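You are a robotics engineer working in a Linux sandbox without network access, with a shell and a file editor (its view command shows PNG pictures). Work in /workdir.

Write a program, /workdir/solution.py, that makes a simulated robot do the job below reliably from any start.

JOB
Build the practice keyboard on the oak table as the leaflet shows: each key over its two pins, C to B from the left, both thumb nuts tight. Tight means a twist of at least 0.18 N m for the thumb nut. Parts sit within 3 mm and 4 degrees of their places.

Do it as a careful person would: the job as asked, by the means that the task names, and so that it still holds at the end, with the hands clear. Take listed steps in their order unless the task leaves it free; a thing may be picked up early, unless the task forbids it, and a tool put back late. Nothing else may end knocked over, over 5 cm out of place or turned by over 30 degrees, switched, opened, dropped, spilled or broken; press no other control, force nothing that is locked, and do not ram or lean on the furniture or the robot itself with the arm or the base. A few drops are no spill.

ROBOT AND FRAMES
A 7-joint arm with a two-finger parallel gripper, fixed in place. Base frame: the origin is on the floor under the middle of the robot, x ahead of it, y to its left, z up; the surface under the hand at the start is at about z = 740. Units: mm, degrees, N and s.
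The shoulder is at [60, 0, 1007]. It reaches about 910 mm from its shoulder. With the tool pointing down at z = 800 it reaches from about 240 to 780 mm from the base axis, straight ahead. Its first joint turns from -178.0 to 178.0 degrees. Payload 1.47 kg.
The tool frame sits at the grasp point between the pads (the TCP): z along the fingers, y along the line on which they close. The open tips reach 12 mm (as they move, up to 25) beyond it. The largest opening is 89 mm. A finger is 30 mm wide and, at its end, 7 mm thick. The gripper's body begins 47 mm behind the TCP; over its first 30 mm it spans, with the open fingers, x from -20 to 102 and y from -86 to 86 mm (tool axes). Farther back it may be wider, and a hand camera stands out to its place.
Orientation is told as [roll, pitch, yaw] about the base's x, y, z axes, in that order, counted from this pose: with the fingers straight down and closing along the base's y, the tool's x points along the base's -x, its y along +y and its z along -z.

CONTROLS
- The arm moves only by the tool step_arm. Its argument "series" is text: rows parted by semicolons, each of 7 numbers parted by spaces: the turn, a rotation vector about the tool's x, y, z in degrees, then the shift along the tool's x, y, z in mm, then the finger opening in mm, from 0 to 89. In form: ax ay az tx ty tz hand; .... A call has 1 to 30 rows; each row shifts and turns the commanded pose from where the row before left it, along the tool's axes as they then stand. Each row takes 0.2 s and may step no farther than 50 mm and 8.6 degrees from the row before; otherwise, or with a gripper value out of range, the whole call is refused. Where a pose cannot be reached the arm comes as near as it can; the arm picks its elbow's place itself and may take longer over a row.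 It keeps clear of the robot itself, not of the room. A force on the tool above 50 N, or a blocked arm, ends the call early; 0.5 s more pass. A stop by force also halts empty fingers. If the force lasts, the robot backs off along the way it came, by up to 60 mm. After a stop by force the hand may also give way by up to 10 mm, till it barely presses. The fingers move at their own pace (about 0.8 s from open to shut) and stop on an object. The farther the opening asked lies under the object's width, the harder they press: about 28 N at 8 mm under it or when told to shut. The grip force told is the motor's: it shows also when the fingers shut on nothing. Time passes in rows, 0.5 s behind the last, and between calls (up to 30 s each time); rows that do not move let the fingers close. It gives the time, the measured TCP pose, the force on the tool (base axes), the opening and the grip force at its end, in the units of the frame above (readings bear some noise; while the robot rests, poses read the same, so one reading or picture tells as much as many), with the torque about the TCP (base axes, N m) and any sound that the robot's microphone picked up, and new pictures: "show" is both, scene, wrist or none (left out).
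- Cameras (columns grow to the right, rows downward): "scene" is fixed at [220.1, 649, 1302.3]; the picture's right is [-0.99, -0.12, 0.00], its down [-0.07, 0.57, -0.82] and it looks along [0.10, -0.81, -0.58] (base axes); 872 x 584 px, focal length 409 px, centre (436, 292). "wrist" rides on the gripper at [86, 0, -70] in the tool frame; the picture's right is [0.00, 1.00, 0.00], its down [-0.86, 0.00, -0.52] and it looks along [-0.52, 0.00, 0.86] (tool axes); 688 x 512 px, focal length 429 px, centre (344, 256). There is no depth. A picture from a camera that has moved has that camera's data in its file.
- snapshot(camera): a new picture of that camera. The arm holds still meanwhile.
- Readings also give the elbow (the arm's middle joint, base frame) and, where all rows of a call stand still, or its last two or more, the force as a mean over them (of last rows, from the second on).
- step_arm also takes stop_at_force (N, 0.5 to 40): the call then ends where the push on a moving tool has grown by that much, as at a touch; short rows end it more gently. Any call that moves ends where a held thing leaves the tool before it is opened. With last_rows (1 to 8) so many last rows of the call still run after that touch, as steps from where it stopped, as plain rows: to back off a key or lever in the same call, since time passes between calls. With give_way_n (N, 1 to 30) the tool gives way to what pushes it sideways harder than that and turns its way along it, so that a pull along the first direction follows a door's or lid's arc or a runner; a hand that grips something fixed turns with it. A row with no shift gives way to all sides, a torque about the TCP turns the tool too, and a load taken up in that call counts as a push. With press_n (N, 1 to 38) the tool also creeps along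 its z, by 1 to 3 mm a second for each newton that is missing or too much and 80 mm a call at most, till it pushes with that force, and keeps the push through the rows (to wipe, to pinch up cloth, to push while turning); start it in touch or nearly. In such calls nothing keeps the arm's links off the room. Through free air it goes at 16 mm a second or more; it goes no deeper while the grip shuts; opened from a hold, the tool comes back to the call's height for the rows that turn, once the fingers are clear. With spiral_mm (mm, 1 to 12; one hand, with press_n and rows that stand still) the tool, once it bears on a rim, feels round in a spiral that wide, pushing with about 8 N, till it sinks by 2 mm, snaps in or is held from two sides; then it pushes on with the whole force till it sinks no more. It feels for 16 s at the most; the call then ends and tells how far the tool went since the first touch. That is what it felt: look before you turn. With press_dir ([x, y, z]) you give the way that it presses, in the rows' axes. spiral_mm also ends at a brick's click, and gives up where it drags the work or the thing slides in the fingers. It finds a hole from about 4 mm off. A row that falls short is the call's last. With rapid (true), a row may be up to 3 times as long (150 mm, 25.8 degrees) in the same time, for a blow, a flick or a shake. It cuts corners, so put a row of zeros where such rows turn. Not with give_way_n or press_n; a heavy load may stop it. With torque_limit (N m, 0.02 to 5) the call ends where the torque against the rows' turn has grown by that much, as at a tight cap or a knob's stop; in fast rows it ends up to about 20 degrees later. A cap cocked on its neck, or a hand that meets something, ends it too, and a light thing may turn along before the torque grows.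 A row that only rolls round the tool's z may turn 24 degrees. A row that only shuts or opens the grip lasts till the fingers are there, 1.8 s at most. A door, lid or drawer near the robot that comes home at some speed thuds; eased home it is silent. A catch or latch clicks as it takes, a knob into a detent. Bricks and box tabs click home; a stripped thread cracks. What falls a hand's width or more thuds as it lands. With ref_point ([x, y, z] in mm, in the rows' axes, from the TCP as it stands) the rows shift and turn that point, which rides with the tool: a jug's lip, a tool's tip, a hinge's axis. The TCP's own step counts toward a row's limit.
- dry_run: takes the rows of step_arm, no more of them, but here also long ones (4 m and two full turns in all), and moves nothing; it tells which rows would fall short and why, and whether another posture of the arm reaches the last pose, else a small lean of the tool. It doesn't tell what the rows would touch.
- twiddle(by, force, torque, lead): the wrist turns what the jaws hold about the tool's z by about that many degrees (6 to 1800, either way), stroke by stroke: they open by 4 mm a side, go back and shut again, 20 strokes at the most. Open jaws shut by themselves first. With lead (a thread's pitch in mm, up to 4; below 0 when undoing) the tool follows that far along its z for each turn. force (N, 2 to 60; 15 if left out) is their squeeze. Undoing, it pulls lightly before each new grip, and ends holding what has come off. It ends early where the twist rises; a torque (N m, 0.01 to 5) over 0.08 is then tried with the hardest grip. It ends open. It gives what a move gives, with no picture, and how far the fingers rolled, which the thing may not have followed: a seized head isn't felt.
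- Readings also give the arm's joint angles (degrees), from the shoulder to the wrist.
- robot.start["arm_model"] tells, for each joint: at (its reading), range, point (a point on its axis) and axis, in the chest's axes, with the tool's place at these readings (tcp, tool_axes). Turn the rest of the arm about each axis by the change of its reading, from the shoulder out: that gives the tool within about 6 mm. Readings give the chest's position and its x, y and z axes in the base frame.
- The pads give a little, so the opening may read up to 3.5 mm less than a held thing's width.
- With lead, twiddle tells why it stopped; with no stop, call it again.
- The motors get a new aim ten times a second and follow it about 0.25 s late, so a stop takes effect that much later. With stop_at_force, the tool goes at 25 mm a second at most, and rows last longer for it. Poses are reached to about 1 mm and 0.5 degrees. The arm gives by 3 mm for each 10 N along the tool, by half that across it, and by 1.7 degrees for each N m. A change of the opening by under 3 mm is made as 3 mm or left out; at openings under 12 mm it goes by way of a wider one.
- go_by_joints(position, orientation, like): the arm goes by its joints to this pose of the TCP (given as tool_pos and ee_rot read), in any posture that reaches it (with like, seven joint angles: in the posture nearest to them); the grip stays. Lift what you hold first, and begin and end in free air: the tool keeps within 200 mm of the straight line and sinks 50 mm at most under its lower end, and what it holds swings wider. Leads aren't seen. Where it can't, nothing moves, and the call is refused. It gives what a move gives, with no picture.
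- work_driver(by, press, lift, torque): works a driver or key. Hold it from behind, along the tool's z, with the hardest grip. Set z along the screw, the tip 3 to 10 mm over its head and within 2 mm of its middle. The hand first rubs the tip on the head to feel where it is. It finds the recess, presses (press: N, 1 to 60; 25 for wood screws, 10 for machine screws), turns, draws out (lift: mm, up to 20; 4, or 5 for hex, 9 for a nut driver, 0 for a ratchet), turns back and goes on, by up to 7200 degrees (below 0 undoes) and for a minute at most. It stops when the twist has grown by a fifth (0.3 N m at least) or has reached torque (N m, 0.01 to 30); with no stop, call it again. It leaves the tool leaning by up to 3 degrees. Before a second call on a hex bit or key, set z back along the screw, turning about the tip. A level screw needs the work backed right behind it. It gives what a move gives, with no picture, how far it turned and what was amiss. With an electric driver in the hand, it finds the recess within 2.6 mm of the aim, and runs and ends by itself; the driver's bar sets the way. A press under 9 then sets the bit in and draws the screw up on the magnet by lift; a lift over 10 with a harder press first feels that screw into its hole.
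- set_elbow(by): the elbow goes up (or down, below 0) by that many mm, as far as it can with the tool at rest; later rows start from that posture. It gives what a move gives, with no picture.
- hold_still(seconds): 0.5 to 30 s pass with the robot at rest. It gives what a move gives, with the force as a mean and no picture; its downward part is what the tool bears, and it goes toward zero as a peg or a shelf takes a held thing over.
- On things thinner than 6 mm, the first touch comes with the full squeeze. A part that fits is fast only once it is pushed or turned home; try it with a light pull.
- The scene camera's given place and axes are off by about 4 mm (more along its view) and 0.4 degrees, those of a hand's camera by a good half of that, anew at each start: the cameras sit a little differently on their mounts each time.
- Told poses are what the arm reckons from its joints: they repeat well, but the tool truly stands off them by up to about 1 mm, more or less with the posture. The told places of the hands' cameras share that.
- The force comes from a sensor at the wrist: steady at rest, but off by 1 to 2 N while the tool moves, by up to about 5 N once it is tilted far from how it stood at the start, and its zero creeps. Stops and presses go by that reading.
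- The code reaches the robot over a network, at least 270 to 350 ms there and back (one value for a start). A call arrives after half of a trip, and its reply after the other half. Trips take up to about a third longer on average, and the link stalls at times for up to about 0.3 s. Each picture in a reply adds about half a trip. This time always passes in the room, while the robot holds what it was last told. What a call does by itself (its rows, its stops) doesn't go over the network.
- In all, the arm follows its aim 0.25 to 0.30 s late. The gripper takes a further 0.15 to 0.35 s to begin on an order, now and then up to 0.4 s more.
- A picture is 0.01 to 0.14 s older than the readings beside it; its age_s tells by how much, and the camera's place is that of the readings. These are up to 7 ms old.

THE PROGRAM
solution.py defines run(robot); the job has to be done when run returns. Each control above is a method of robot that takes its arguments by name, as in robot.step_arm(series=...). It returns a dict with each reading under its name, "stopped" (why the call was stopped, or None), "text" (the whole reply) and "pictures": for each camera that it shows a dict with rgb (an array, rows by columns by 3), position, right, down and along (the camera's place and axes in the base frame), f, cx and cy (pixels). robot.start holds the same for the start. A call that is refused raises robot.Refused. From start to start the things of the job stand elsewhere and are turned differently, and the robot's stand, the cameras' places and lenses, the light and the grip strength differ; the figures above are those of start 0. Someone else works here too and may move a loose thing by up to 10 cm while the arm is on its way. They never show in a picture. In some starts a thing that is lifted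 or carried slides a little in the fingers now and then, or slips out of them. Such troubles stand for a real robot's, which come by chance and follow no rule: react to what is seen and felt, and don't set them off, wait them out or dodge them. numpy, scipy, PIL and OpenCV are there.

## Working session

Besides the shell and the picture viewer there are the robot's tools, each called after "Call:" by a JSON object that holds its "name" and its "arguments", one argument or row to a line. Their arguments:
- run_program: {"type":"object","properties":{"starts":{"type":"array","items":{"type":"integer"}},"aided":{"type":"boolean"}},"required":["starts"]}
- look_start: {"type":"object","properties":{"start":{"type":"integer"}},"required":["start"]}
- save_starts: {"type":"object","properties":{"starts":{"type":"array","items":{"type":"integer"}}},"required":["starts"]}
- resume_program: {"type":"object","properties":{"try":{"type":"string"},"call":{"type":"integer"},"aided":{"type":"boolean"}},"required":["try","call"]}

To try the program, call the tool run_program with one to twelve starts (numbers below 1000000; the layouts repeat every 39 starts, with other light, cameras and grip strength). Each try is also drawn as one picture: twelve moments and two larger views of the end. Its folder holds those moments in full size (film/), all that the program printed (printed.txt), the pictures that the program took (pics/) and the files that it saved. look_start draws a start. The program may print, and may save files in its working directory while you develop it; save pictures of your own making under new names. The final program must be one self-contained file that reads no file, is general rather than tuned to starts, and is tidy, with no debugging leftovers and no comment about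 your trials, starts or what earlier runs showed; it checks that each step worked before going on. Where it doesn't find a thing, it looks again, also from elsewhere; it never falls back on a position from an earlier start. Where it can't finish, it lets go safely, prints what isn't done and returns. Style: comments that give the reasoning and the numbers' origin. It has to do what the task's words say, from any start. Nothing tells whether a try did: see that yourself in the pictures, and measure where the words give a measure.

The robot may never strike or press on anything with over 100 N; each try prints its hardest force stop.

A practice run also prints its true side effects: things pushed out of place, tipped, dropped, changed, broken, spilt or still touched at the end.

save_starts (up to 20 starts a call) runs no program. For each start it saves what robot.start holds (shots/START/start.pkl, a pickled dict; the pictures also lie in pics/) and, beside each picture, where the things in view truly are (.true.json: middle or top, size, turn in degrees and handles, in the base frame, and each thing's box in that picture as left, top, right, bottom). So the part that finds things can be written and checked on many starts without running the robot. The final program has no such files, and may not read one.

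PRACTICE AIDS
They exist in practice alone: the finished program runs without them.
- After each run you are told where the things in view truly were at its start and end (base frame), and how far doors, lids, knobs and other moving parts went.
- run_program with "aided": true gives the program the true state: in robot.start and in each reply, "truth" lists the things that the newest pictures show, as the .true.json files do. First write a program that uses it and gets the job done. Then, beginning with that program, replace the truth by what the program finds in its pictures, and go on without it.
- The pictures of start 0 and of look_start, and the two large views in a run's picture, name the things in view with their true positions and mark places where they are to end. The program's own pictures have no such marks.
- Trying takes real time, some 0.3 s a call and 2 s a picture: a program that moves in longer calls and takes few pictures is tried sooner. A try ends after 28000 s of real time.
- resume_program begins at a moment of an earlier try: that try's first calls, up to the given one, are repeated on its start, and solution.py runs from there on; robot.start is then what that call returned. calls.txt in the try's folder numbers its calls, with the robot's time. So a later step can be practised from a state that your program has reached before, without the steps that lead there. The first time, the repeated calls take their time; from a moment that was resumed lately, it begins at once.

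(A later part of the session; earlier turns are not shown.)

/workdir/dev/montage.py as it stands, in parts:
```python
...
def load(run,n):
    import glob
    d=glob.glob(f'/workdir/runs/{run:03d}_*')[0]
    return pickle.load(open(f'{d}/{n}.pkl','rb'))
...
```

```bash
cd /workdir/src; cat f_job.py
```

```text
# ---------------------------------------------------------------- the job

Hold = namedtuple('Hold', 'places tips opening pins lowest')
# places: where along the part the fingers go; they then pass between the rows of pins and leave the holes in view.
# tips: the fingertips' height over the part's underside.  opening: round the part, to take it and to leave it.
# pins: the top of what the part goes over.  lowest: the fingertips stay above the neighbours, whose top this is.
HOLDS = {'white': Hold((-26, 23), 7, 20, PIN_TOP, KEY_TOP),
         'sharp': Hold((-26, 23), 7, 20, PIN_TOP, KEY_TOP),
         'block': Hold((37,), 20, 35, STUD_TOP, KEY_TOP),
         'rail': Hold((20,), 5, 22, STUD_TOP, KEY_TOP + 12),
         'nut': Hold((0,), 3, 35, STUD_TOP, NUT_SEAT)}
CARRY = 96.         # a carried part's underside over the table, clear of the studs
LOOK_OPENING = 50.  # leaves a part in view between the fingers
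# Holes leave about 0.7 mm of play, and the hand is off by about as much: after a miss it tries the next millimetre.
NUDGES = [pose(x, y) for x, y in sorted(product(range(-2, 3), repeat=2), key=np.linalg.norm)[:13]]
TWIST = .27         # N m: half as much again as the job asks for
PITCH = 1.          # the studs are M6
IN_HAND = np.array([10, .5, 3, .5, 3, .3])   # the pads leave a part free only to slide and tip between them


class Job:
    def __init__(self, robot):
        self.robot, self.arm = robot, Arm(robot)
        self.camera = Camera(robot.start['pictures']['wrist'], self.arm.at)
        self.frame = self.leaflet = None
        self.loose = []     # the parts on the table
        self.spots = []     # where long parts have lain: known to be bare table
        self.held = None    # the part in the fingers, with its pose on the tool
        self.todo = [list(step) for step in STEPS]

    # ---- moving

    def room(self, points, ignore=None):
        """The least gap between these points and anything known."""
        points = points.reshape(-1, 3)
        gaps = [radius(points.T).min() - 90]
        if self.leaflet is not None:
            gaps.append(gap_to_leaflet(self.leaflet, points) - 5)
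        if self.frame is not None:
            gaps += [gap_to(Part(shape, self.frame), points) for shape in (BOARD, PINS)]
        return min(gaps + [gap_to(part, points) for part in self.loose if part is not ignore])

    def can_reach(self, *poses):
        return all(abs(arc_of(T)[3]) < 168 and self.arm.joints(T) is not None for T in poses)

    def travel(self, goal, opening=None):
        """Swing to a pose, if need be by way of a nearer or higher arc."""
        arm = self.arm
        body = hand_points(max(arm.width, opening or 0))
        if self.held:
            body = np.vstack([body, apply(self.held.pose, part_points(self.held.shape))])
        start, end = arc_of(arm.aim), arc_of(goal)
        routes = [[start, end]]
        for up in (0, 80, 200):
            for r in (650, 570, 490, 410, 330):
                z = max(start[2], end[2]) + up
                routes.append([start, np.r_[r, start[1], z, start[3:]], np.r_[r, end[1], z, end[3:]], end])
        needed = min(15, *(self.room(apply(T, body)) - 1 for T in (arm.aim, goal)))
        for route in routes:
            poses = sweep(route)
            if self.room(np.array([apply(T, body) for T in poses])) > needed \
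                    and all(arm.joints(T) is not None for T in poses[1::3]):
                break
        else:
            raise Trouble('there is no free way for the hand')
        stopped = arm.through(poses + [goal], opening)
        if stopped:
            raise Trouble(stopped)

    def move(self, goal, step=15, opening=None):
        stopped = self.arm.line(goal, step, opening)
        if stopped:
            raise Trouble(stopped)

    def feel(self, goal, step, force):
        """Move straight and gently.  False if something was in the way."""
        return not self.arm.line(goal, step, stop_at_force=force)

    # ---- looking

    def look(self):
        view = View(self.robot.snapshot(camera='wrist')['pictures']['wrist'], self.arm.width, self.camera)
        if self.leaflet is not None:
            view.hide(apply(self.leaflet, LEAFLET))
        return view

    def overlook(self, r, toward):
        """A picture straight down.  Farther out the hand goes higher, to pass over the leaflet."""
        T = hand_pose(0, 0, 0, toward, 31 if r > 450 else 22)
        T[:3, 3] = np.r_[polar(r, toward), np.interp(r, (380, 600), (1100, 1170))] \
            - T[:3, :3] @ self.camera.on_tool[:3, 3]
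        self.travel(T, 89)
        return self.look()

    def look_round(self, shift=0):
        """Two arcs of overlapping pictures that cover the table on both sides of the frame."""
        toward = bearing(self.frame[:2, 3]) + shift
        return [self.overlook(690, toward + turn) for turn in (-42, -14, 14, 42)] \
            + [self.overlook(390, toward + turn) for turn in (58, 29, 0, -29, -58)]

    def look_at(self, point):
        """Renew what is known of the table round a point."""
        r = np.clip(radius(point) + 30, 360, 700)
        self.update([self.overlook(r, bearing(point) + turn) for turn in (-9, 9)])

    def survey(self):
        """Find the frame, learn how the camera sits, and find the leaflet and the parts."""
        views = []
        for r, toward in [(420, b) for b in (15, 50, -20, 85, -55)] + [(690, b) for b in range(-50, 100, 28)]:
            views.append(self.overlook(r, toward))
            self.frame = find_frame(views)
            if self.frame is not None:
                break
        else:
            raise Trouble('the frame is not to be seen')
        views += self.look_round()
        self.leaflet = find_leaflet(views, self.frame)
        if self.leaflet is None:
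            raise Trouble('the leaflet is not to be seen')
        for view in views:
            view.hide(apply(self.leaflet, LEAFLET))
        self.calibrate(views)
        self.update(views)

    def calibrate(self, views):
        """Views of the felts from all sides show how the camera sits; those from where keys go in place the frame."""
        close = []
        for x, y, z, yaw in ((-30, -20, 180, -100), (-30, 20, 180, 100), (0, 45, 120, 0), (0, -45, 120, 0)):
            self.travel(self.frame @ hand_pose(x, y, z, yaw), 89)
            close.append(self.look())
        leeway = [10, 10, 1, 1e-3, 1e-3, 5]
        frame, tally = fit(FRAME, self.frame, views + close, leeway, (20, 10, 5, 3, 1.5), calibrate=True)
        frame, tally = fit(FRAME, frame, close[2:], leeway, (2, 1.5))
        if agreement(tally) < .7:
            raise Trouble('the frame cannot be measured')
        self.frame = frame

    def update(self, views):
        """Take the parts that these views show in place of those remembered there."""
        found = find_parts(views, self.frame)
        for part in self.loose:
            in_view = any(view.colours(spine(part))[1].all() for view in views)
            if not in_view and not any(covers(other, spine(part), 2).any() for other in found):
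                found.append(part)
        self.loose = found

    # ---- taking a part

    def upright_grasp(self, part, ignore=None):
        """A grasp with which the part can be set in, or None."""
        hold, options = HOLDS[part.shape.kind], []
        turns = {'rail': (0, 180), 'nut': range(0, 360, 30)}.get(part.shape.kind, (0,))
        for rank, x in enumerate(hold.places):
            for turn in turns:
                tool = pose(yaw=turn) @ hand_pose(x, 0, hold.tips + tip_length(part.shape.width), 0)
                T = part.pose @ tool
                gap = self.room(apply(T, hand_points(hold.opening)), ignore or part)
                if gap > 0 and self.can_reach(T, raised(T, CARRY)):
                    options.append((min(gap, 4) - rank - abs(arc_of(T)[3]) / 200, Grasp(tool, part.shape.width, hold.opening)))
        return max(options, key=lambda option: option[0])[1] if options else None

    def free_spots(self, part):
        """Poses in which the part can lie on the table and be taken upright, the nearest first."""
        places = [spot @ pose(yaw=turn) @ pose(-part.shape.middle[0]) for spot in self.spots for turn in (0, 180)]
        places = [T for T in places if self.room(apply(T, part_points(part.shape)), part) > 3
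                  and self.upright_grasp(Part(part.shape, T), part)]
        return sorted(places, key=lambda T: np.linalg.norm(spine(Part(part.shape, T)) - spine(part)))

    def take(self, part, grasp):
        """Look closely and grip."""
        arm, shape = self.arm, part.shape
        self.travel(part.pose @ grasp.tool @ pose(z=-CARRY), LOOK_OPENING)
        seen, tally = fit(shape, part.pose, [self.look()], reaches=(12, 6, 3, 1.5))
        if agreement(tally) < .6 or agreement(tally[len(shape.solids):]) < .4:
            raise Trouble(f'the {shape.name} is not where it was')
        part.pose = seen
        T = part.pose @ grasp.tool
        self.move(T @ pose(z=-50), opening=grasp.opening)
        self.move(T @ pose(z=-36))
        if not self.feel(T, 3, 5) and np.linalg.norm((arm.at - T)[:3, 3]) > 3:
            raise Trouble(f'the fingers met something at the {shape.name}')
        arm.grip(0)
        if not grasp.width - 4 < arm.width < grasp.opening - 2:
            raise Trouble(f'the {shape.name} is not in the fingers')
        self.loose.remove(part)
        if shape.kind in ('white', 'sharp', 'block'):
            self.spots.append(part.pose @ pose(shape.middle[0]))
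        self.held = Part(shape, inv(grasp.tool))

    def lift(self):
        self.move(raised(self.arm.aim, 40))
        self.move(self.arm.aim @ pose(z=40 - CARRY))

    def put_down(self, place):
        """Lower the held part the last few millimetres on to the table, and leave it."""
        arm = self.arm
        self.feel(raised(place, -2) @ inv(self.held.pose), 2, 3)
        arm.grip(arm.width + 8)
        self.loose.append(Part(self.held.shape, place))
        self.held = None
        self.move(arm.aim @ pose(z=-CARRY))

    def lay_down(self, place):
        """Carry the held part to this place on the table."""
        T = place @ inv(self.held.pose)
        self.travel(raised(T, CARRY))
        self.move(raised(T, 25))
        self.put_down(place)

    def plan_shift(self, part):
        """How to get a part to a spot where it can be taken upright: a grasp, the spot, and whether to drag it."""
        carry, places = None, self.free_spots(part)
        for grasp in any_grasps(part.shape) if places else ():
            T, hand = part.pose @ grasp.tool, hand_points(grasp.opening)
            if self.room(apply(T, hand), part) < 1 or not self.can_reach(T, raised(T, 40), T @ pose(z=-CARRY)):
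                continue
            body = np.vstack([hand, apply(inv(grasp.tool), part_points(part.shape))])
            needed = min(5, self.room(apply(T, body), part) - 1)
            for place in places:
                end = place @ grasp.eased
                if self.room(apply(end, hand), part) < 3 or not self.can_reach(end, raised(end, CARRY)):
                    continue
                # Drawn over the table it cannot fall; but turned far, its end would sweep unknown ground.
                way = blend(raised(T, 4), raised(end, 4))
                if abs(wrap(yaw_of(place) - yaw_of(part.pose))) < 45 and self.can_reach(*way[::4]) \
                        and self.room(np.array([apply(step, body) for step in way]), part) > needed:
                    return grasp, place, True
                carry = carry or (grasp, place, False)
            if carry:
                break
        return carry

    def shift(self, part):
        """Move a part that cannot be taken upright to a spot where it can."""
        plan = self.plan_shift(part)
        if plan is None:
            raise Trouble(f'the {part.shape.name} cannot be reached')
        grasp, place, drag = plan
        self.take(part, grasp)
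        self.held.pose = inv(grasp.eased)
        if drag:
            self.move(raised(self.arm.aim, 4))
            if not self.feel(raised(place @ grasp.eased, 4), 10, 8):
                raise Trouble(f'the {part.shape.name} met something on its way')
            self.put_down(place)
        else:
            self.lift()
            self.lay_down(place)
        self.look_at(place[:2, 3])

    def at_hand(self, shape):
        """The nearest part of this shape that can be taken upright, with the grasp; or None."""
        for part in sorted(self.loose, key=lambda part: radius(part.middle)):
            grasp = part.shape is shape and self.upright_grasp(part)
            if grasp:
                return part, grasp
        return None

    def distance(self, shape):
        """Zero for a part that lies ready; else how far out the nearest of its shape is."""
        if self.at_hand(shape):
            return 0
        return min((radius(part.middle) for part in self.loose if part.shape is shape), default=np.inf)

    def fetch(self, shape):
        """End with a part of this shape upright in the fingers."""
        parts = [part for part in self.loose if part.shape is shape]
        if parts and not self.at_hand(shape):
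            self.shift(min(parts, key=lambda part: radius(part.middle)))
        choice = self.at_hand(shape)
        if choice is None:
            raise Trouble(f'no {shape.name} lies ready')
        self.take(*choice)
        self.lift()

    # ---- setting it in

    def measure(self):
        """Learn how the part sits in the fingers now."""
        view, shape, best = self.look(), self.held.shape, (0, None)
        for slide in (0, -6, 6, -12, 12):
            T, tally = fit(shape, view.tool @ self.held.pose @ pose(slide), [view], IN_HAND, (16, 8, 4, 2))
            best = max(best, (min(agreement(tally), agreement(tally[len(shape.solids):])), T), key=lambda b: b[0])
            if best[0] > .6:
                break
        if best[0] < .4:
            raise Trouble(f'the {shape.name} cannot be made out in the fingers')
        self.held.pose = inv(view.tool) @ best[1]

    def measuring_pose(self, goal):
        """High over goal, and askew, so that no edge on the frame can be taken for one of the held part."""
        return raised(goal, TABLE + CARRY - goal[2, 3]) @ inv(self.held.pose) @ pose(yaw=12)

    def come_over(self, goal):
        """Bring the held part to just over the pins.  Returns how far their tops are above goal."""
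        height = self.frame[2, 3] + HOLDS[self.held.shape.kind].pins - goal[2, 3]
        if self.arm.aim[2, 3] < self.measuring_pose(goal)[2, 3] - 5:
            self.move(raised(self.arm.aim, self.measuring_pose(goal)[2, 3] - self.arm.aim[2, 3]), 8)
        self.move(self.measuring_pose(goal))
        self.measure()
        self.move(raised(goal, height + 14) @ inv(self.held.pose))
        for gap in (7, 2.5):   # each step corrects the one before
            self.move(raised(goal, height + gap) @ inv(self.held.pose), 2)
        return height

    def set_in(self, goal):
        """Lower the held part over its pins as far as the fingers have room, and let it slide home."""
        arm, shape = self.arm, self.held.shape
        hold = HOLDS[shape.kind]
        for nudge in NUDGES:
            height = self.come_over(nudge @ goal)
            T = nudge @ goal @ inv(self.held.pose)
            x, _, z = apply(inv(self.frame) @ T, hand_points(arm.width)).T
            # Where the part has slid, the fingers may come down over a row of pins.
            over_pins = np.minimum(abs(x), abs(x - 47)) < 5
            above = max((np.where(over_pins, max(PIN_TOP, hold.lowest), hold.lowest) + 1.5 - z).max(), .5)
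            if not (self.feel(raised(T, max(height - 4, above)), 1, 3) and self.feel(raised(T, above), 2, 3.5)):
                continue
            arm.grip(hold.opening - 2)
            self.held, T = None, raised(T, above)
            self.move(raised(T, 25))
            self.move(raised(T, 60), opening=89)
            if sits(shape, goal, self.look()):
                return
            # It has stuck on the way down, so the fingers can take it again where they left it.
            self.move(raised(T, 25), opening=hold.opening - 2)
            self.feel(T, 2, 3)
            arm.grip(0)
            if arm.width < shape.width - 4:
                raise Trouble(f'the {shape.name} does not sit right and cannot be taken again')
            self.held = Part(shape, inv(T) @ raised(goal, 5))
            self.move(raised(T, 25), 5)
        raise Trouble(f'the {shape.name} does not go over its pins')

    def start_nut(self, goal):
        """Set the held nut on its stud, whose tip enters it by 5 mm before the thread bites."""
        for nudge in NUDGES:
            height = self.come_over(nudge @ goal)
            T = nudge @ goal @ inv(self.held.pose)
            self.feel(raised(T, height - 8), 1, 5)
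            if self.arm.at[2, 3] - T[2, 3] < height - 2.5:
                self.arm.grip(HOLDS['nut'].opening)
                nut, self.held = self.arm.at @ self.held.pose, None
                return nut
        raise Trouble('the thumb nut does not go on its stud')

    def tighten(self, nut, seat):
        """Screw a nut down.  Between the runs of strokes a picture shows how far it has come."""
        arm, hold, tight = self.arm, HOLDS['nut'], False
        for _ in range(8):
            self.move(hand_pose(*nut[:2, 3], nut[2, 3] + hold.tips + tip_length(NUT.width), yaw_of(arm.aim)))
            stopped = arm.note(self.robot.twiddle(by=1800, force=15, torque=TWIST, lead=PITCH))
            guess = pose(*nut[:2, 3], max(arm.at[2, 3] - hold.tips - tip_length(NUT.width), seat))
            seen, tally = fit(NUT, guess, [self.look()], [.1, .1, 5, 1e-3, 1e-3, 1e-3], (16, 8, 4, 2))
            if agreement(tally) < .6:
                raise Trouble('the thumb nut is no longer on its stud')
            nut[2, 3] = max(seen[2, 3], seat)
            tight = 'torque asked' in (stopped or '')
            if tight:
                break
        self.unwind()
        if not tight or nut[2, 3] > seat + 2.5:
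            raise Trouble('the thumb nut does not come down tight')

    def unwind(self):
        """Rise, and turn the wrist back to the middle of its range."""
        self.move(raised(self.arm.aim, 40))
        self.move(self.arm.aim @ pose(yaw=-self.arm.reading['joint angles'][6]))

    def install(self, place):
        goal = self.frame @ place.pose
        self.fetch(place.shape)
        if place.shape is NUT:   # any turn will do, so the wrist takes the middle of its range
            goal = goal @ pose(yaw=-arc_of(goal @ inv(self.held.pose))[3])
        self.travel(self.measuring_pose(goal))
        if place.shape is NUT:
            self.tighten(self.start_nut(goal), goal[2, 3])
        else:
            self.set_in(goal)

    # ---- when something has gone wrong

    def let_go(self):
        """Draw the hand back.  What it still holds is laid on the table."""
        arm = self.arm
        if arm.width < 5:
            self.held = None
        if not self.held:
            arm.grip(min(arm.width + 8, 89))
        arm.line(arm.aim @ pose(z=min(arm.aim[2, 3] - TABLE - CARRY - 40, 0)), 15)
        if self.held:
            for place in self.free_spots(Part(self.held.shape, arm.at @ self.held.pose)):
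                T = place @ inv(self.held.pose)
                if self.room(apply(T, hand_points(arm.width + 8))) > 1 and self.can_reach(T, raised(T, CARRY)):
                    return self.lay_down(place)
            raise Trouble(f'there is no room to lay the {self.held.shape.name} down')

    def recover(self, shape, attempt):
        """Look again: first where the hand was, then all round, and each time from elsewhere."""
        here = self.arm.at[:2, 3]
        self.let_go()
        self.look_at(here)
        if not any(part.shape is shape for part in self.loose):
            self.update(self.look_round((14, -14, 0)[attempt % 3]))

    def build(self):
        for step in self.todo:
            failures = Counter()
            while step:
                # What is out of easy reach or has failed twice waits for the rest of its step, which makes room.
                place = min(step, key=lambda place: (failures[place.name] // 2, self.distance(place.shape)))
                try:
                    self.install(place)
                    step.remove(place)
                except Trouble:
                    failures[place.name] += 1
                    if failures[place.name] == 6:
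                        raise
                    for _ in range(3):
                        with suppress(Trouble):
                            self.recover(place.shape, failures[place.name])
                            break


def run(robot):
    job = Job(robot)
    try:
        job.survey()
        job.build()
    except Trouble as trouble:
        print(trouble)
```

```bash
cd /workdir/dev; for f in ed.py mk.py trace.py res.py sm.sh tr.sh ins.py st.py jb.py frames.py plan39.py; do echo "#### $f"; cat $f; done; ls /workdir /workdir/dev; ls /workdir/tries 2>/dev/null | tail -20
```

```text
#### ed.py
def sub(f,a,b):
    f='/workdir/src/'+f;s=open(f).read();assert s.count(a)==1,(f,s.count(a),a);open(f,'w').write(s.replace(a,b))
def between(f,a,b,new):
    """replace from the start of a up to the start of b (None: end of file)"""
    f='/workdir/src/'+f;s=open(f).read();assert s.count(a)==1,(f,s.count(a),a);i=s.index(a);j=s.index(b,i+1) if b else len(s);open(f,'w').write(s[:i]+new+s[j:])
#### mk.py
import sys,glob
src=''.join(open(f).read() for f in sorted(glob.glob('/workdir/src/[a-z]_*.py')))
open('/workdir/dev/sol.py','w').write(src)
for t in sys.argv[1:]: src+='\n\n'+open('/workdir/dev/'+t).read()
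open('/workdir/solution.py','w').write(src)
#### trace.py
import sys as _sys, pickle as _pickle, time as _time
_log=open('trace.txt','w',buffering=1);_views=[];_J=[]
def _p(*a): print(*a,file=_log)
def _who():
    f=_sys._getframe(2);n=[]
    while f:
        if f.f_code.co_name[0] not in '_<' and 'solution' in f.f_code.co_filename and f.f_code.co_name not in('run','through','note'): n.append(f.f_code.co_name)
        f=f.f_back
    return '<'.join(n[:3])
def _rel(T):
    F=_J[0].frame if _J and _J[0].frame is not None else np.eye(4)
    T=inv(F)@T;return '(%.2f %.2f %.2f | %.2f %.2f %.2f)'%(*T[:3,3],*Rotation.from_matrix(T[:3,:3] if T[2,2]>-.5 else T[:3,:3]*[1,-1,-1]).as_euler('ZYX',degrees=True))
class _Robot:
    def __init__(s,r): s.r=r;s.start=r.start;s.Refused=r.Refused;s.n=globals().get('_N0',0)
    def __getattr__(s,k):
        def call(**kw):
            s.n+=1
            try: o=getattr(s.r,k)(**kw)
            except s.Refused as e: _p('#%d'%s.n,k,_who(),'REFUSED',e);raise
            if 'tool_pos' in o:
                T=pose(*o['tool_pos'],*o['ee_rot'][::-1]);T[:3,:3]=T[:3,:3]@LEVEL
                extra=[l for l in o['text'].split('\n') if l.split(':')[0] not in('t','tool_pos','ee_rot','wrist_force','moment','width','grasp_force','joint angles','elbow','chest position','chest axes','mean force') and 'joints allow' not in l]
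                extra=[l[:110] for l in extra]
                _p('#%d t%.0f'%(s.n,o['t']),k if k!='step_arm' else '',_who(),_rel(T),'F',*o['wrist_force'],'M',*o['moment'],'w',o['width'],o['grasp_force'],'q',*[int(x) for x in o['joint angles']],*extra)
            else: _p('#%d'%s.n,k,_who(),'view',len(_views))
            return o
        return call
_look=Job.look
def _look2(self):
    v=_look(self);v.fits=[];v.opening=self.arm.width;v.label=_sys._getframe(1).f_code.co_name;_views.append(v);return v
Job.look=_look2
_fit=fit
def fit(shape,T,views,*a,**k):
    R,t=_fit(shape,T,views,*a,**k);w=_who()
    if 'find_' not in w:
        _p('   fit',shape.name,w,_rel(R),'moved',(inv(T)@R)[:3,3].round(2),turn_of(inv(T)@R).round(2),t.astype(int).tolist())
        for v in views: getattr(v,'fits',[]).append((shape.name,R))
    if k.get('calibrate'): c=views[0].camera.correction;_p('   mount',c[:3,3].round(2),turn_of(c).round(3))
    return R,t
_ti=Trouble.__init__
def _ti2(s,*a): _p('   !! TROUBLE',*a,_who());_ti(s,*a)
Trouble.__init__=_ti2
_ji=Job.__init__
def _ji2(s,r): _J.append(s);_ji(s,r)
Job.__init__=_ji2
_fp=find_parts
def find_parts(views,*a,**k):
    P=_fp(views,*a,**k);_p('   parts',len(P),*['%s(%.0f,%.0f,%.0f)%.2f'%(p.shape.name[:3],*p.middle[:2],yaw_of(p.pose),p.score) for p in P]);return P
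_states={}
def _state(j):
    P=lambda p:(p.shape.name,p.pose.tolist())
    return dict(cam={k:v.tolist() for k,v in j.camera.__dict__.items()},frame=j.frame.tolist(),leaflet=j.leaflet.tolist(),loose=[P(p) for p in j.loose],spots=[T.tolist() for T in j.spots],held=P(j.held) if j.held else None,todo=[[p.name for p in st] for st in j.todo],opening=j.arm.opening,aim=j.arm.aim.tolist())
_in=Job.install
def _in2(s,place,*a):
    _p('==',place.name,'at call',s.robot.n);_states[s.robot.n]=_state(s);return _in(s,place,*a)
Job.install=_in2
def _save():
    _pickle.dump(_states,open('jobs.pkl','wb'))
    j=_J[0];_pickle.dump(dict(views=[(v.told,v.opening,v.label,v.fits) for v in _views],cam=j.camera.__dict__,frame=j.frame,leaflet=j.leaflet,loose=[(p.shape.name,p.pose) for p in j.loose]),open('state.pkl','wb'))
    _p('cpu',_time.process_time())
_run=run
def run(robot):
    try: _run(_Robot(robot))
    finally: _save()
#### res.py
# usage: res.py RUN START CALL [tails]  -> solution.py that resumes from the job state saved at that call
import sys,pickle,subprocess,numpy as np
run,s,call=map(int,sys.argv[1:4])
S=pickle.load(open(f'/workdir/runs/{run:03d}_start{s}/jobs.pkl','rb'))[call]
st=pickle.load(open(f'/workdir/shots/{s%39}/start.pkl','rb'))
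A={k:st[k] for k in('arm_model','chest axes','chest position')}
open('/workdir/dev/_res.py','w').write(f'''
_N0={call};_S={S!r};_A={A!r}
def _resume_init(s,robot):
    robot.start={{**robot.start,**_A}}
    SH={{x.name:x for x in [*WHITE_KEYS.values(),SHARP,BLOCK,RAIL,NUT]}}
    P=lambda p:Part(SH[p[0]],np.array(p[1]))
    real=Camera.__init__;Camera.__init__=lambda c,*a:c.__dict__.update({{k:np.array(v) for k,v in _S['cam'].items()}})
    robot.start['pictures']={{'wrist':None}};_real_init(s,robot)
    s.frame,s.leaflet=np.array(_S['frame']),np.array(_S['leaflet']);s.loose=[P(p) for p in _S['loose']]
    s.spots=[np.array(T) for T in _S['spots']];s.held=_S['held'] and P(_S['held'])
    s.todo=[[p for p in st if p.name in sum(_S['todo'],[])] for st in STEPS];s.arm.opening=_S['opening']
_real_init=Job.__init__;Job.__init__=_resume_init;Job.survey=lambda s:None
''')
subprocess.run(['python','/workdir/dev/mk.py','_res.py',*sys.argv[4:],'trace.py'])
#### sm.sh
#!/bin/bash
# summary of a run: troubles and stops
for f in /workdir/runs/$(printf %03d $1)_start${2:-*}/trace.txt; do echo "--- $(dirname $f | xargs basename) $(grep -o 'parts [0-9]*' $f | tr '\n' ' ') $(tail -1 $f)"; awk '/^==/{p=$2" "$3" "$4} /TROUBLE|REFUSED/{print p": "substr($0,1,170)} /stopped in/&&!/lay_down/{if(/force on the tool changed/&&/set_in|start_nut/)c[p]++; else {i=index($0,"stopped in");print p": "$1,$3,substr($0,i,110)}} END{for(k in c)printf "[%s x%d] ",k,c[k];print ""}' $f | sed 's/<install//; s/<build//'; done
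#### tr.sh
#!/bin/bash
# tr.sh RUN START FROM_PATTERN N
f=$(printf "/workdir/runs/%03d_start%s/trace.txt" $1 $2)
grep -m1 -A${4:-30} -- "$3" $f | grep -v "snapshot" | sed 's/<install//; s/<build//; s/line<move/mv/; s/line<feel/feel/; s/<fetch//g' | cut -c1-${5:-175}
#### ins.py
import re,sys
run,s,pat=int(sys.argv[1]),sys.argv[2],sys.argv[3]
on=False;last=''
for l in open(f'/workdir/runs/{run:03d}_start{s}/trace.txt'):
    if l.startswith('=='):
        on=pat in l
        if on: print(l.strip())
    if not on: continue
    if 'fit ' in l and 'measure<' in l:
        m=re.search(r'moved (\[.*?\]) (\[.*?\]) (.*)',l);last='moved '+re.sub(' +',' ',m[1]+m[2])+' '+m[3]
    if 'feel<set_in' in l or 'feel<start_nut' in l:
        m=re.search(r'(#\d+).*?(\(.*?\)) F (.*?) M (.*?) w',l);print(m[1],m[2],'F',m[3],'M',m[4],'STOP' if 'stopped' in l else '',last);last=''
    if 'sits' in l or 'TROUBLE' in l or 'grip<set_in' in l: print(l.strip()[:170])
#### st.py
import pickle,glob,numpy as np,cv2
from data import *
from montage import montage
SH={s.name:s for s in [*WHITE_KEYS.values(),SHARP,BLOCK,RAIL,NUT,FRAME]}
def load(run,s):
    d=f'/workdir/runs/{run:03d}_start{s}';S=pickle.load(open(d+'/state.pkl','rb'))
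    cam=Camera.__new__(Camera);cam.__dict__.update(S['cam'])
    P=[pic(f) for f in sorted(glob.glob(d+'/pics/*wrist.png'))];P=P[len(P)-len(S['views']):]
    V=[]
    for p,(told,op,label,fits) in zip(P,S['views']):
        v=View(p,op,cam);v.label=label;v.fits=fits;V.append(v)
    return S,V
#### jb.py
from st import *
def job_at(run,s,call=None):
    J=pickle.load(open(f'/workdir/runs/{run:03d}_start{s}/jobs.pkl','rb'))
    S=J[call if call is not None else min(J)]
    st=pickle.load(open(f'/workdir/shots/{s%39}/start.pkl','rb'))
    class R: start=st
    j=Job(R);P=lambda p:Part(SH[p[0]],np.array(p[1]))
    j.frame,j.leaflet=np.array(S['frame']),np.array(S['leaflet']);j.loose=[P(p) for p in S['loose']];j.spots=[np.array(T) for T in S['spots']]
    j.camera.__dict__.update({k:np.array(v) for k,v in S['cam'].items()})
    return j
def calls(run,s): return sorted(pickle.load(open(f'/workdir/runs/{run:03d}_start{s}/jobs.pkl','rb')))
#### frames.py
# collect measured frame, leaflet and parts per layout
from jb import *
import os,re
D=pickle.load(open('frames.pkl','rb')) if os.path.exists('frames.pkl') else {}
for s in S7:
  if s in D: continue
  V=views(7,s);F=find_frame(V);F,_=fit(FRAME,F,V,reaches=(6,3,1.5),calibrate=True)
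  L=find_leaflet(V,F);[v.hide(apply(L,LEAFLET)) for v in V];P=find_parts(V,F)
  D[s]=(F,L,[(p.shape.name,p.pose) for p in P])
for f in sorted(glob.glob('/workdir/runs/*/jobs.pkl')):
    run,s=map(int,re.findall(r'(\d+)_start(\d+)',f)[0]);J=pickle.load(open(f,'rb'))
    if J and min(J)<60 and s%39 not in D:
        S=J[min(J)];D[s%39]=(np.array(S['frame']),np.array(S['leaflet']),[(n,np.array(T)) for n,T in S['loose']])
pickle.dump(D,open('frames.pkl','wb'));print(sorted(D))
#### plan39.py
from jb import *
import time,sys
FR=pickle.load(open('frames.pkl','rb'))
def job_true(s):
    st=pickle.load(open(f'/workdir/shots/{s%39}/start.pkl','rb'))
    class R: start=st
    j=Job(R);j.frame,j.leaflet,P=FR[s];j.loose=[Part(SH[n],T) for n,T in P]
    return j
if __name__=='__main__':
  for s in (map(int,sys.argv[1:]) if sys.argv[1:] else sorted(FR)):
    j=job_true(s);out=[];t=time.time()
    for step in j.todo:
        while step:
            pl=min(step,key=lambda p:j.distance(p.shape));step.remove(pl)
            c=j.at_hand(pl.shape)
            if c: p=c[0]
            else:
                ps=[p for p in j.loose if p.shape is pl.shape]
                if not ps: continue
                p=min(ps,key=lambda p:radius(p.middle));plan=j.plan_shift(p)
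                if plan is None: out.append(f'{pl.name} FAIL')
                else:
                    g,P,l=plan;out.append(f'{pl.name}: {"drag" if l else "carry"} x{g.tool[0,3]:.0f} lean{np.degrees(np.arcsin(abs(g.tool[0,2]))):.0f} side{g.side} d{np.linalg.norm((P-p.pose)[:2,3]):.0f} turn{wrap(yaw_of(P)-yaw_of(p.pose)):.0f};')
            j.loose.remove(p)
            if p.shape.kind in('white','sharp','block'): j.spots.append(p.pose@pose(p.shape.middle[0]))
    if out: print(s,*out,'%.0fs'%(time.time()-t))
/workdir:
dev
pics
runs
shots
solution.py
src
start0
view

/workdir/dev:
_res.py
ba.py
ba_frame.py
ba_key.py
ba_pins.py
cstat.py
data.py
dtest.py
e1.py
e2.py
e3.py
e4.py
e5.py
e6.py
e7.py
e8.py
e9.py
ed.py
far.py
far2.py
frameP.pkl
frames.pkl
frames.py
geo.py
ins.py
jb.py
lib0.py
m2.py
mk.py
montage.py
ortho.py
plan39.py
plot.py
res.py
seat.py
sm.sh
sol.py
st.py
stats.py
t1.py
tr.sh
trace.py
v1.py
x1.py
x2.py
```

View /workdir/start0/pics/000_scene.png

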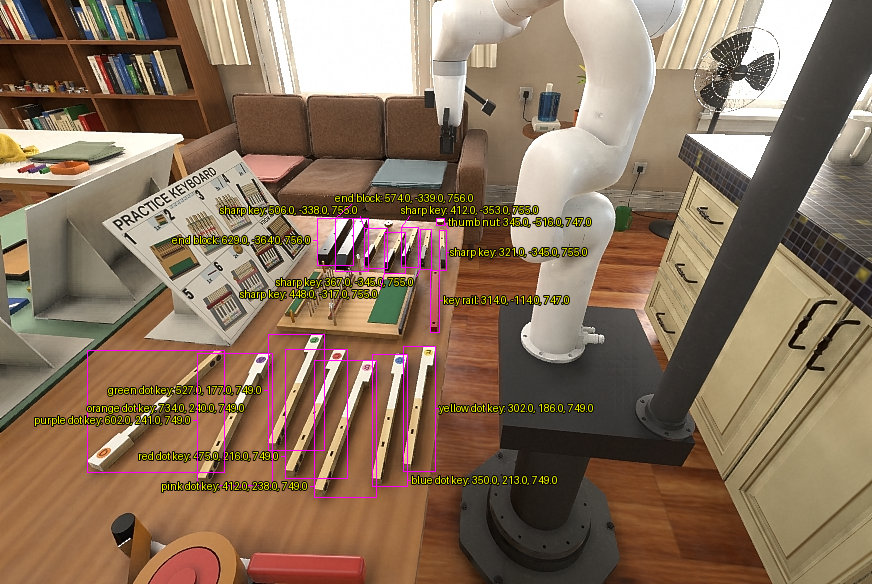

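```bash
cd /workdir/dev; cat x1.py x2.py data.py montage.py; cat ../runs/019_start2/trace.txt | cut -c1-220; ls ../shots | wc -l; python - <<'E'
import pickle
st=pickle.load(open('/workdir/shots/0/start.pkl','rb'));print(st['arm_model'])
E
```

```text
def _build(self):
    arm=self.arm
    place=[p for st in self.todo for p in st][0];goal=self.frame@place.pose
    self.fetch(place.shape);self.travel(self.measuring_pose(goal))
    for nudge,opt in ((pose(.8,.6),dict(press_n=3,spiral_mm=2)),(pose(-.9,.3),dict(press_n=5,spiral_mm=2)),(pose(2.5,1),dict(press_n=3,spiral_mm=4))):
        height=self.come_over(nudge@goal) if 0 else self.come_over(goal@nudge)
        T=goal@nudge@inv(self.held.pose)
        if self.feel(raised(T,height-16),1,3): _p('went in');continue
        for k in range(2):
            arm.through([arm.aim]*2,**opt);_p(arm.reading['text'][-400:] if 0 else arm.reading['stopped'])
            if arm.at[2,3]-T[2,3]<30: break
    self.come_over(goal)
Job.build=_build
def _survey(self):
    arm=self.arm
    def go(T):
        q=arm.joints(T);R=T[:3,:3]@LEVEL
        try: arm.note(self.robot.go_by_joints(position=T[:3,3].tolist(),orientation=Rotation.from_matrix(R).as_euler('xyz',degrees=True).tolist(),like=q.tolist()))
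        except self.robot.Refused as e: return
        _p('    asked',q.round(),'miss',(arm.at-T)[:3,3].round(2),turn_of(inv(T)@arm.at).round(2));arm.aim=T
    def H(r,b,z,w,lean=0): return hand_pose(*polar(r,b),z,b+w,lean)
    go(H(330,15,1050,0,22))
    go(H(600,15,1100,0,31))
    go(H(600,80,1100,0,31))
    go(H(320,100,1000,0,22))
    go(H(320,-20,1000,0,22))
    go(H(500,45,900,160))
    go(H(500,45,900,-160))
    go(H(650,75,870,60))
    go(H(480,45,870,0))
    self.travel(H(600,0,870,-80))
    self.travel(H(480,45,870,0))
    self.travel(H(650,75,870,60))
    go(arm.aim)
    self.travel(H(400,0,870,-80))
    arm.note(self.robot.set_elbow(by=200))
    self.travel(H(650,75,870,60))
    arm.note(self.robot.set_elbow(by=200))
    self.frame=np.eye(4);self.leaflet=np.eye(4)
    raise Trouble('done')
Job.survey=_survey
import glob,json,pickle,cv2,numpy as np
def pic(f):
    d=json.load(open(f[:-4]+'.json'));d={k:np.array(v) if isinstance(v,list) else v for k,v in d.items()};d['rgb']=cv2.imread(f)[...,::-1].copy();return d
def pics(run,s): return [pic(f) for f in sorted(glob.glob(f'/workdir/runs/{run:03d}_start{s}/pics/*wrist.png'))[1:]]
def truth(s):
    out=[]
    for f in glob.glob(f'/workdir/shots/{s%39}/pics/*.true.json'):
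        for t in json.load(open(f))['things']:
            if not any(t['centre']==o['centre'] for o in out): out.append(t)
    return out
S7=[1,3,6,9,12,14,17,19,24,30,33,36]
from sol import *
def cam_for(s):
    st=pickle.load(open(f'/workdir/shots/{s%39}/start.pkl','rb'))
    class R: start=st
    return Camera(st['pictures']['wrist'],Arm(R).at)
def views(run,s,opening=89):
    c=cam_for(s);return [View(p,opening,c) for p in pics(run,s)]
NAMES={'red':'C','orange':'D','yellow':'E','green':'F','blue':'G','purple':'A','pink':'B'}
def true_parts(s):
    out=[]
    for t in truth(s):
        n=t['name'].split()[0];c=t['centre']
        sh=WHITE_KEYS[NAMES[n]] if n in NAMES else {'sharp':SHARP,'end':BLOCK,'key':RAIL,'thumb':NUT}[n]
        T=pose(c[0],c[1],740,t['yaw']+(0 if sh is RAIL else 90))@pose(-sh.middle[0],-(sh.dot[:,1].mean() if sh.kind=='white' else 0))
        out.append((sh,T))
    return out
def draw(v,items,sc=1,mask=True):
    im=cv2.resize(v.image[...,::-1].astype(np.uint8),None,fx=sc,fy=sc,interpolation=cv2.INTER_CUBIC)
    if mask: cv2.drawContours(im,cv2.findContours(cv2.resize(v.clear,None,fx=sc,fy=sc,interpolation=0),1,2)[0],-1,(0,255,0),1)
    for sh,T in items:
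        p=outline(sh,T,v)[0]
        for a in v.project(apply(T,p)): cv2.circle(im,tuple(np.round((a*sc-.5)*16).astype(int)),16,(255,0,255),-1,cv2.LINE_AA,4)
    return im
import sys, cv2, numpy as np
def montage(files, cols, out, scale=1.0, labels=None):
    ims=[cv2.imread(f) if isinstance(f,str) else f for f in files]
    ims=[cv2.resize(i,None,fx=scale,fy=scale,interpolation=cv2.INTER_AREA if scale<1 else cv2.INTER_CUBIC) for i in ims]
    h=max(i.shape[0] for i in ims); w=max(i.shape[1] for i in ims)
    rows=(len(ims)+cols-1)//cols
    M=np.zeros((rows*h,cols*w,3),np.uint8)
    for k,i in enumerate(ims):
        r,c=divmod(k,cols); M[r*h:r*h+i.shape[0],c*w:c*w+i.shape[1]]=i
        if labels: cv2.putText(M,str(labels[k]),(c*w+4,r*h+20),0,0.7,(0,255,255),2)
    cv2.imwrite(out,M)
import pickle
def load(run,n):
    import glob
    d=glob.glob(f'/workdir/runs/{run:03d}_*')[0]
    return pickle.load(open(f'{d}/{n}.pkl','rb'))
def bgr(p): return np.ascontiguousarray(p['rgb'][...,::-1])
#1 t4 go_by_joints go (378.60 85.50 1050.20 | 15.10 -21.90 -0.10) F 0.5 1.1 0.3 M -0.15 0.08 -0.04 w 88.7 0.0 q 15 -48 0 149 0 56 0
    asked [ 15. -48.   0. 150.   0.  57.  -0.] miss [-0.16  0.09  0.2 ] [-0.06 -0.1  -0.09]
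#2 t6 go_by_joints go (639.40 156.30 1099.90 | 15.10 -31.10 0.10) F 0.6 1.3 -0.1 M -0.16 0.06 -0.08 w 88.7 0.0 q 14 1 0 106 0 41 0
    asked [ 15.   1.   0. 106.   0.  42.  -0.] miss [-0.16  1.01 -0.1 ] [ 0.15  0.1  -0.09]
#3 t10 go_by_joints go (166.00 590.30 1100.10 | 79.90 -30.80 0.00) F -0.5 0.8 0.5 M -0.13 -0.07 -0.07 w 88.7 0.2 q 45 1 34 105 -1 42 0
    asked [ 80.   1.   0. 106.  -0.  42.  -0.] miss [ 1.81 -0.58  0.1 ] [-0.05 -0.2   0.09]
#4 t12 go_by_joints go (4.90 315.50 1000.00 | 100.00 -21.90 0.20) F -0.2 0.5 0.5 M -0.08 -0.04 -0.03 w 88.7 0.1 q 98 -50 1 158 2 49 -1
    asked [100. -50.   0. 159.   0.  50.  -0.] miss [0.47 0.36 0.  ] [ 0.2 -0.1  0. ]
#5 t16 go_by_joints go (360.40 -109.30 1000.60 | -20.10 -21.80 -0.00) F 0.8 1.1 -0.2 M -0.15 0.11 -0.05 w 88.7 0.1 q -19 -50 0 158 0 50 0
    asked [-20. -50.   0. 159.   0.  50.  -0.] miss [-0.3   0.15  0.6 ] [-0.04 -0.2   0.09]
#6 t20 go_by_joints go (413.30 354.20 900.30 | -155.00 -0.10 0.20) F 0.2 0.2 0.2 M -0.03 0.02 0.0 w 88.7 0.1 q 41 10 4 116 -1 54 -159
    asked [  45.   10.    0.  116.   -0.   54. -160.] miss [-0.25  0.65  0.3 ] [ 0.2  0.1 -0. ]
#7 t28 go_by_joints go (413.70 353.40 900.30 | -114.90 0.00 0.20) F 0.0 0.1 0.3 M -0.01 0.0 0.0 w 88.7 0.2 q 45 9 0 116 0 53 160
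    asked [ 45.  10.   0. 116.  -0.  54. 160.] miss [ 0.15 -0.15  0.3 ] [ 0.2 -0.  -0.1]
#8 t33 go_by_joints go (228.50 628.20 870.10 | 135.00 0.10 0.00) F 0.2 -0.1 0.1 M 0.02 0.03 0.0 w 88.7 0.1 q 74 41 1 74 -1 64 -59
    asked [ 75.  41.   0.  75.  -0.  64. -60.] miss [0.27 0.35 0.1 ] [-0.  -0.1 -0. ]
#9 t35 go_by_joints go (399.10 339.20 870.50 | 45.00 -0.30 0.20) F 0.2 -0.1 0.1 M -0.01 0.03 0.0 w 88.7 0.0 q 45 8 0 123 0 47 0
    asked [ 45.   9.   0. 123.  -0.  48.  -0.] miss [-0.31 -0.21  0.5 ] [ 0.2  0.3 -0. ]
#10 t40  travel (660.20 -0.10 869.70 | -80.10 0.20 -0.00) F 0.1 0.0 0.2 M 0.0 0.01 0.01 w 88.7 0.0 q 21 33 -26 91 16 59 69
#11 t44  travel (399.10 340.10 870.50 | 44.90 0.00 -0.10) F -0.3 0.0 0.3 M 0.0 -0.03 0.0 w 88.7 0.1 q 41 9 3 122 0 48 0
#12 t48  travel (227.60 628.10 870.50 | 135.10 0.10 0.10) F -0.6 0.4 0.2 M -0.05 -0.08 0.0 w 88.7 0.1 q 61 42 20 74 -15 66 -52
#13 t50 go_by_joints go (228.80 628.30 870.60 | 134.90 0.00 0.00) F -0.1 0.3 0.4 M -0.04 -0.02 0.0 w 88.7 0.1 q 74 41 1 74 0 64 -59
    asked [ 75.  41.   0.  75.  -0.  65. -60.] miss [0.7 0.4 0.5] [ 0.  -0.   0.1]
#14 t56  travel (468.50 17.90 870.30 | -72.80 0.10 -0.10) F -0.5 -0.1 0.1 M 0.0 -0.07 0.0 w 88.7 0.0 q 47 -4 -44 137 -4 45 78
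#15 t58  travel (460.40 0.80 870.60 | -79.70 0.00 -0.20) F 0.0 0.2 0.0 M -0.03 0.0 0.0 w 88.7 0.1 q 50 -7 -49 139 -8 45 86
#16 t59 set_elbow  (460.50 1.00 870.50 | -79.70 0.00 -0.20) F 0.2 0.4 0.0 M -0.05 0.02 0.0 w 88.7 0.1 q 50 -7 -49 139 -8 45 86 out of reach, approached as far as the arm can: row 1
#17 t66  travel (250.80 612.40 870.50 | 128.10 0.10 0.00) F -0.3 0.1 0.1 M -0.02 -0.02 -0.01 w 88.7 0.0 q 73 38 -1 77 0 63 -55
#18 t67  travel (227.90 627.80 870.10 | 135.10 0.10 0.00) F 0.1 0.4 -0.1 M -0.07 0.02 0.0 w 88.7 0.0 q 74 40 0 74 0 64 -59
#19 t68 set_elbow  (228.10 627.70 870.00 | 135.10 0.10 0.00) F 0.2 0.4 -0.1 M -0.06 0.03 0.0 w 88.7 0.0 q 74 40 0 74 0 64 -59 out of reach, approached as far as the arm can: row 1
   !! TROUBLE done 
cpu 0.322603688
39
{'at': [-55.07, -5.59, -1.2, 113.28, -0.14, 72.28, 123.9], 'range': [[-175.0, 175.0], [-116.0, 118.0], [-175.0, 175.0], [-3.0, 181.0], [-175.0, 175.0], [-95.0, 178.0], [-175.0, 175.0]], 'point': [[60.0, 0.0, 0.0], [60.0, 0.0, 0.0], [43.7, 23.4, 291.6], [72.7, -20.1, 296.7], [267.0, -311.0, 266.4], [267.0, -311.0, 266.4], [309.3, -374.2, 169.5]], 'axis': [[0.0, 0.0, 1.0], [0.8198, 0.5726, 0.0], [-0.0557, 0.0798, 0.9953], [0.8316, 0.5554, 0.002], [0.5296, -0.7919, -0.304], [0.8312, 0.556, -0.0002], [0.0, -0.0005, -1.0]], 'slides': [False, False, False, False, False, False, False], 'tcp': [309.3, -374.3, 19.7], 'tool_axes': [[-1.0, 0.0021, 0.0], [0.0021, 1.0, -0.0005], [0.0, -0.0005, -1.0]]}
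```

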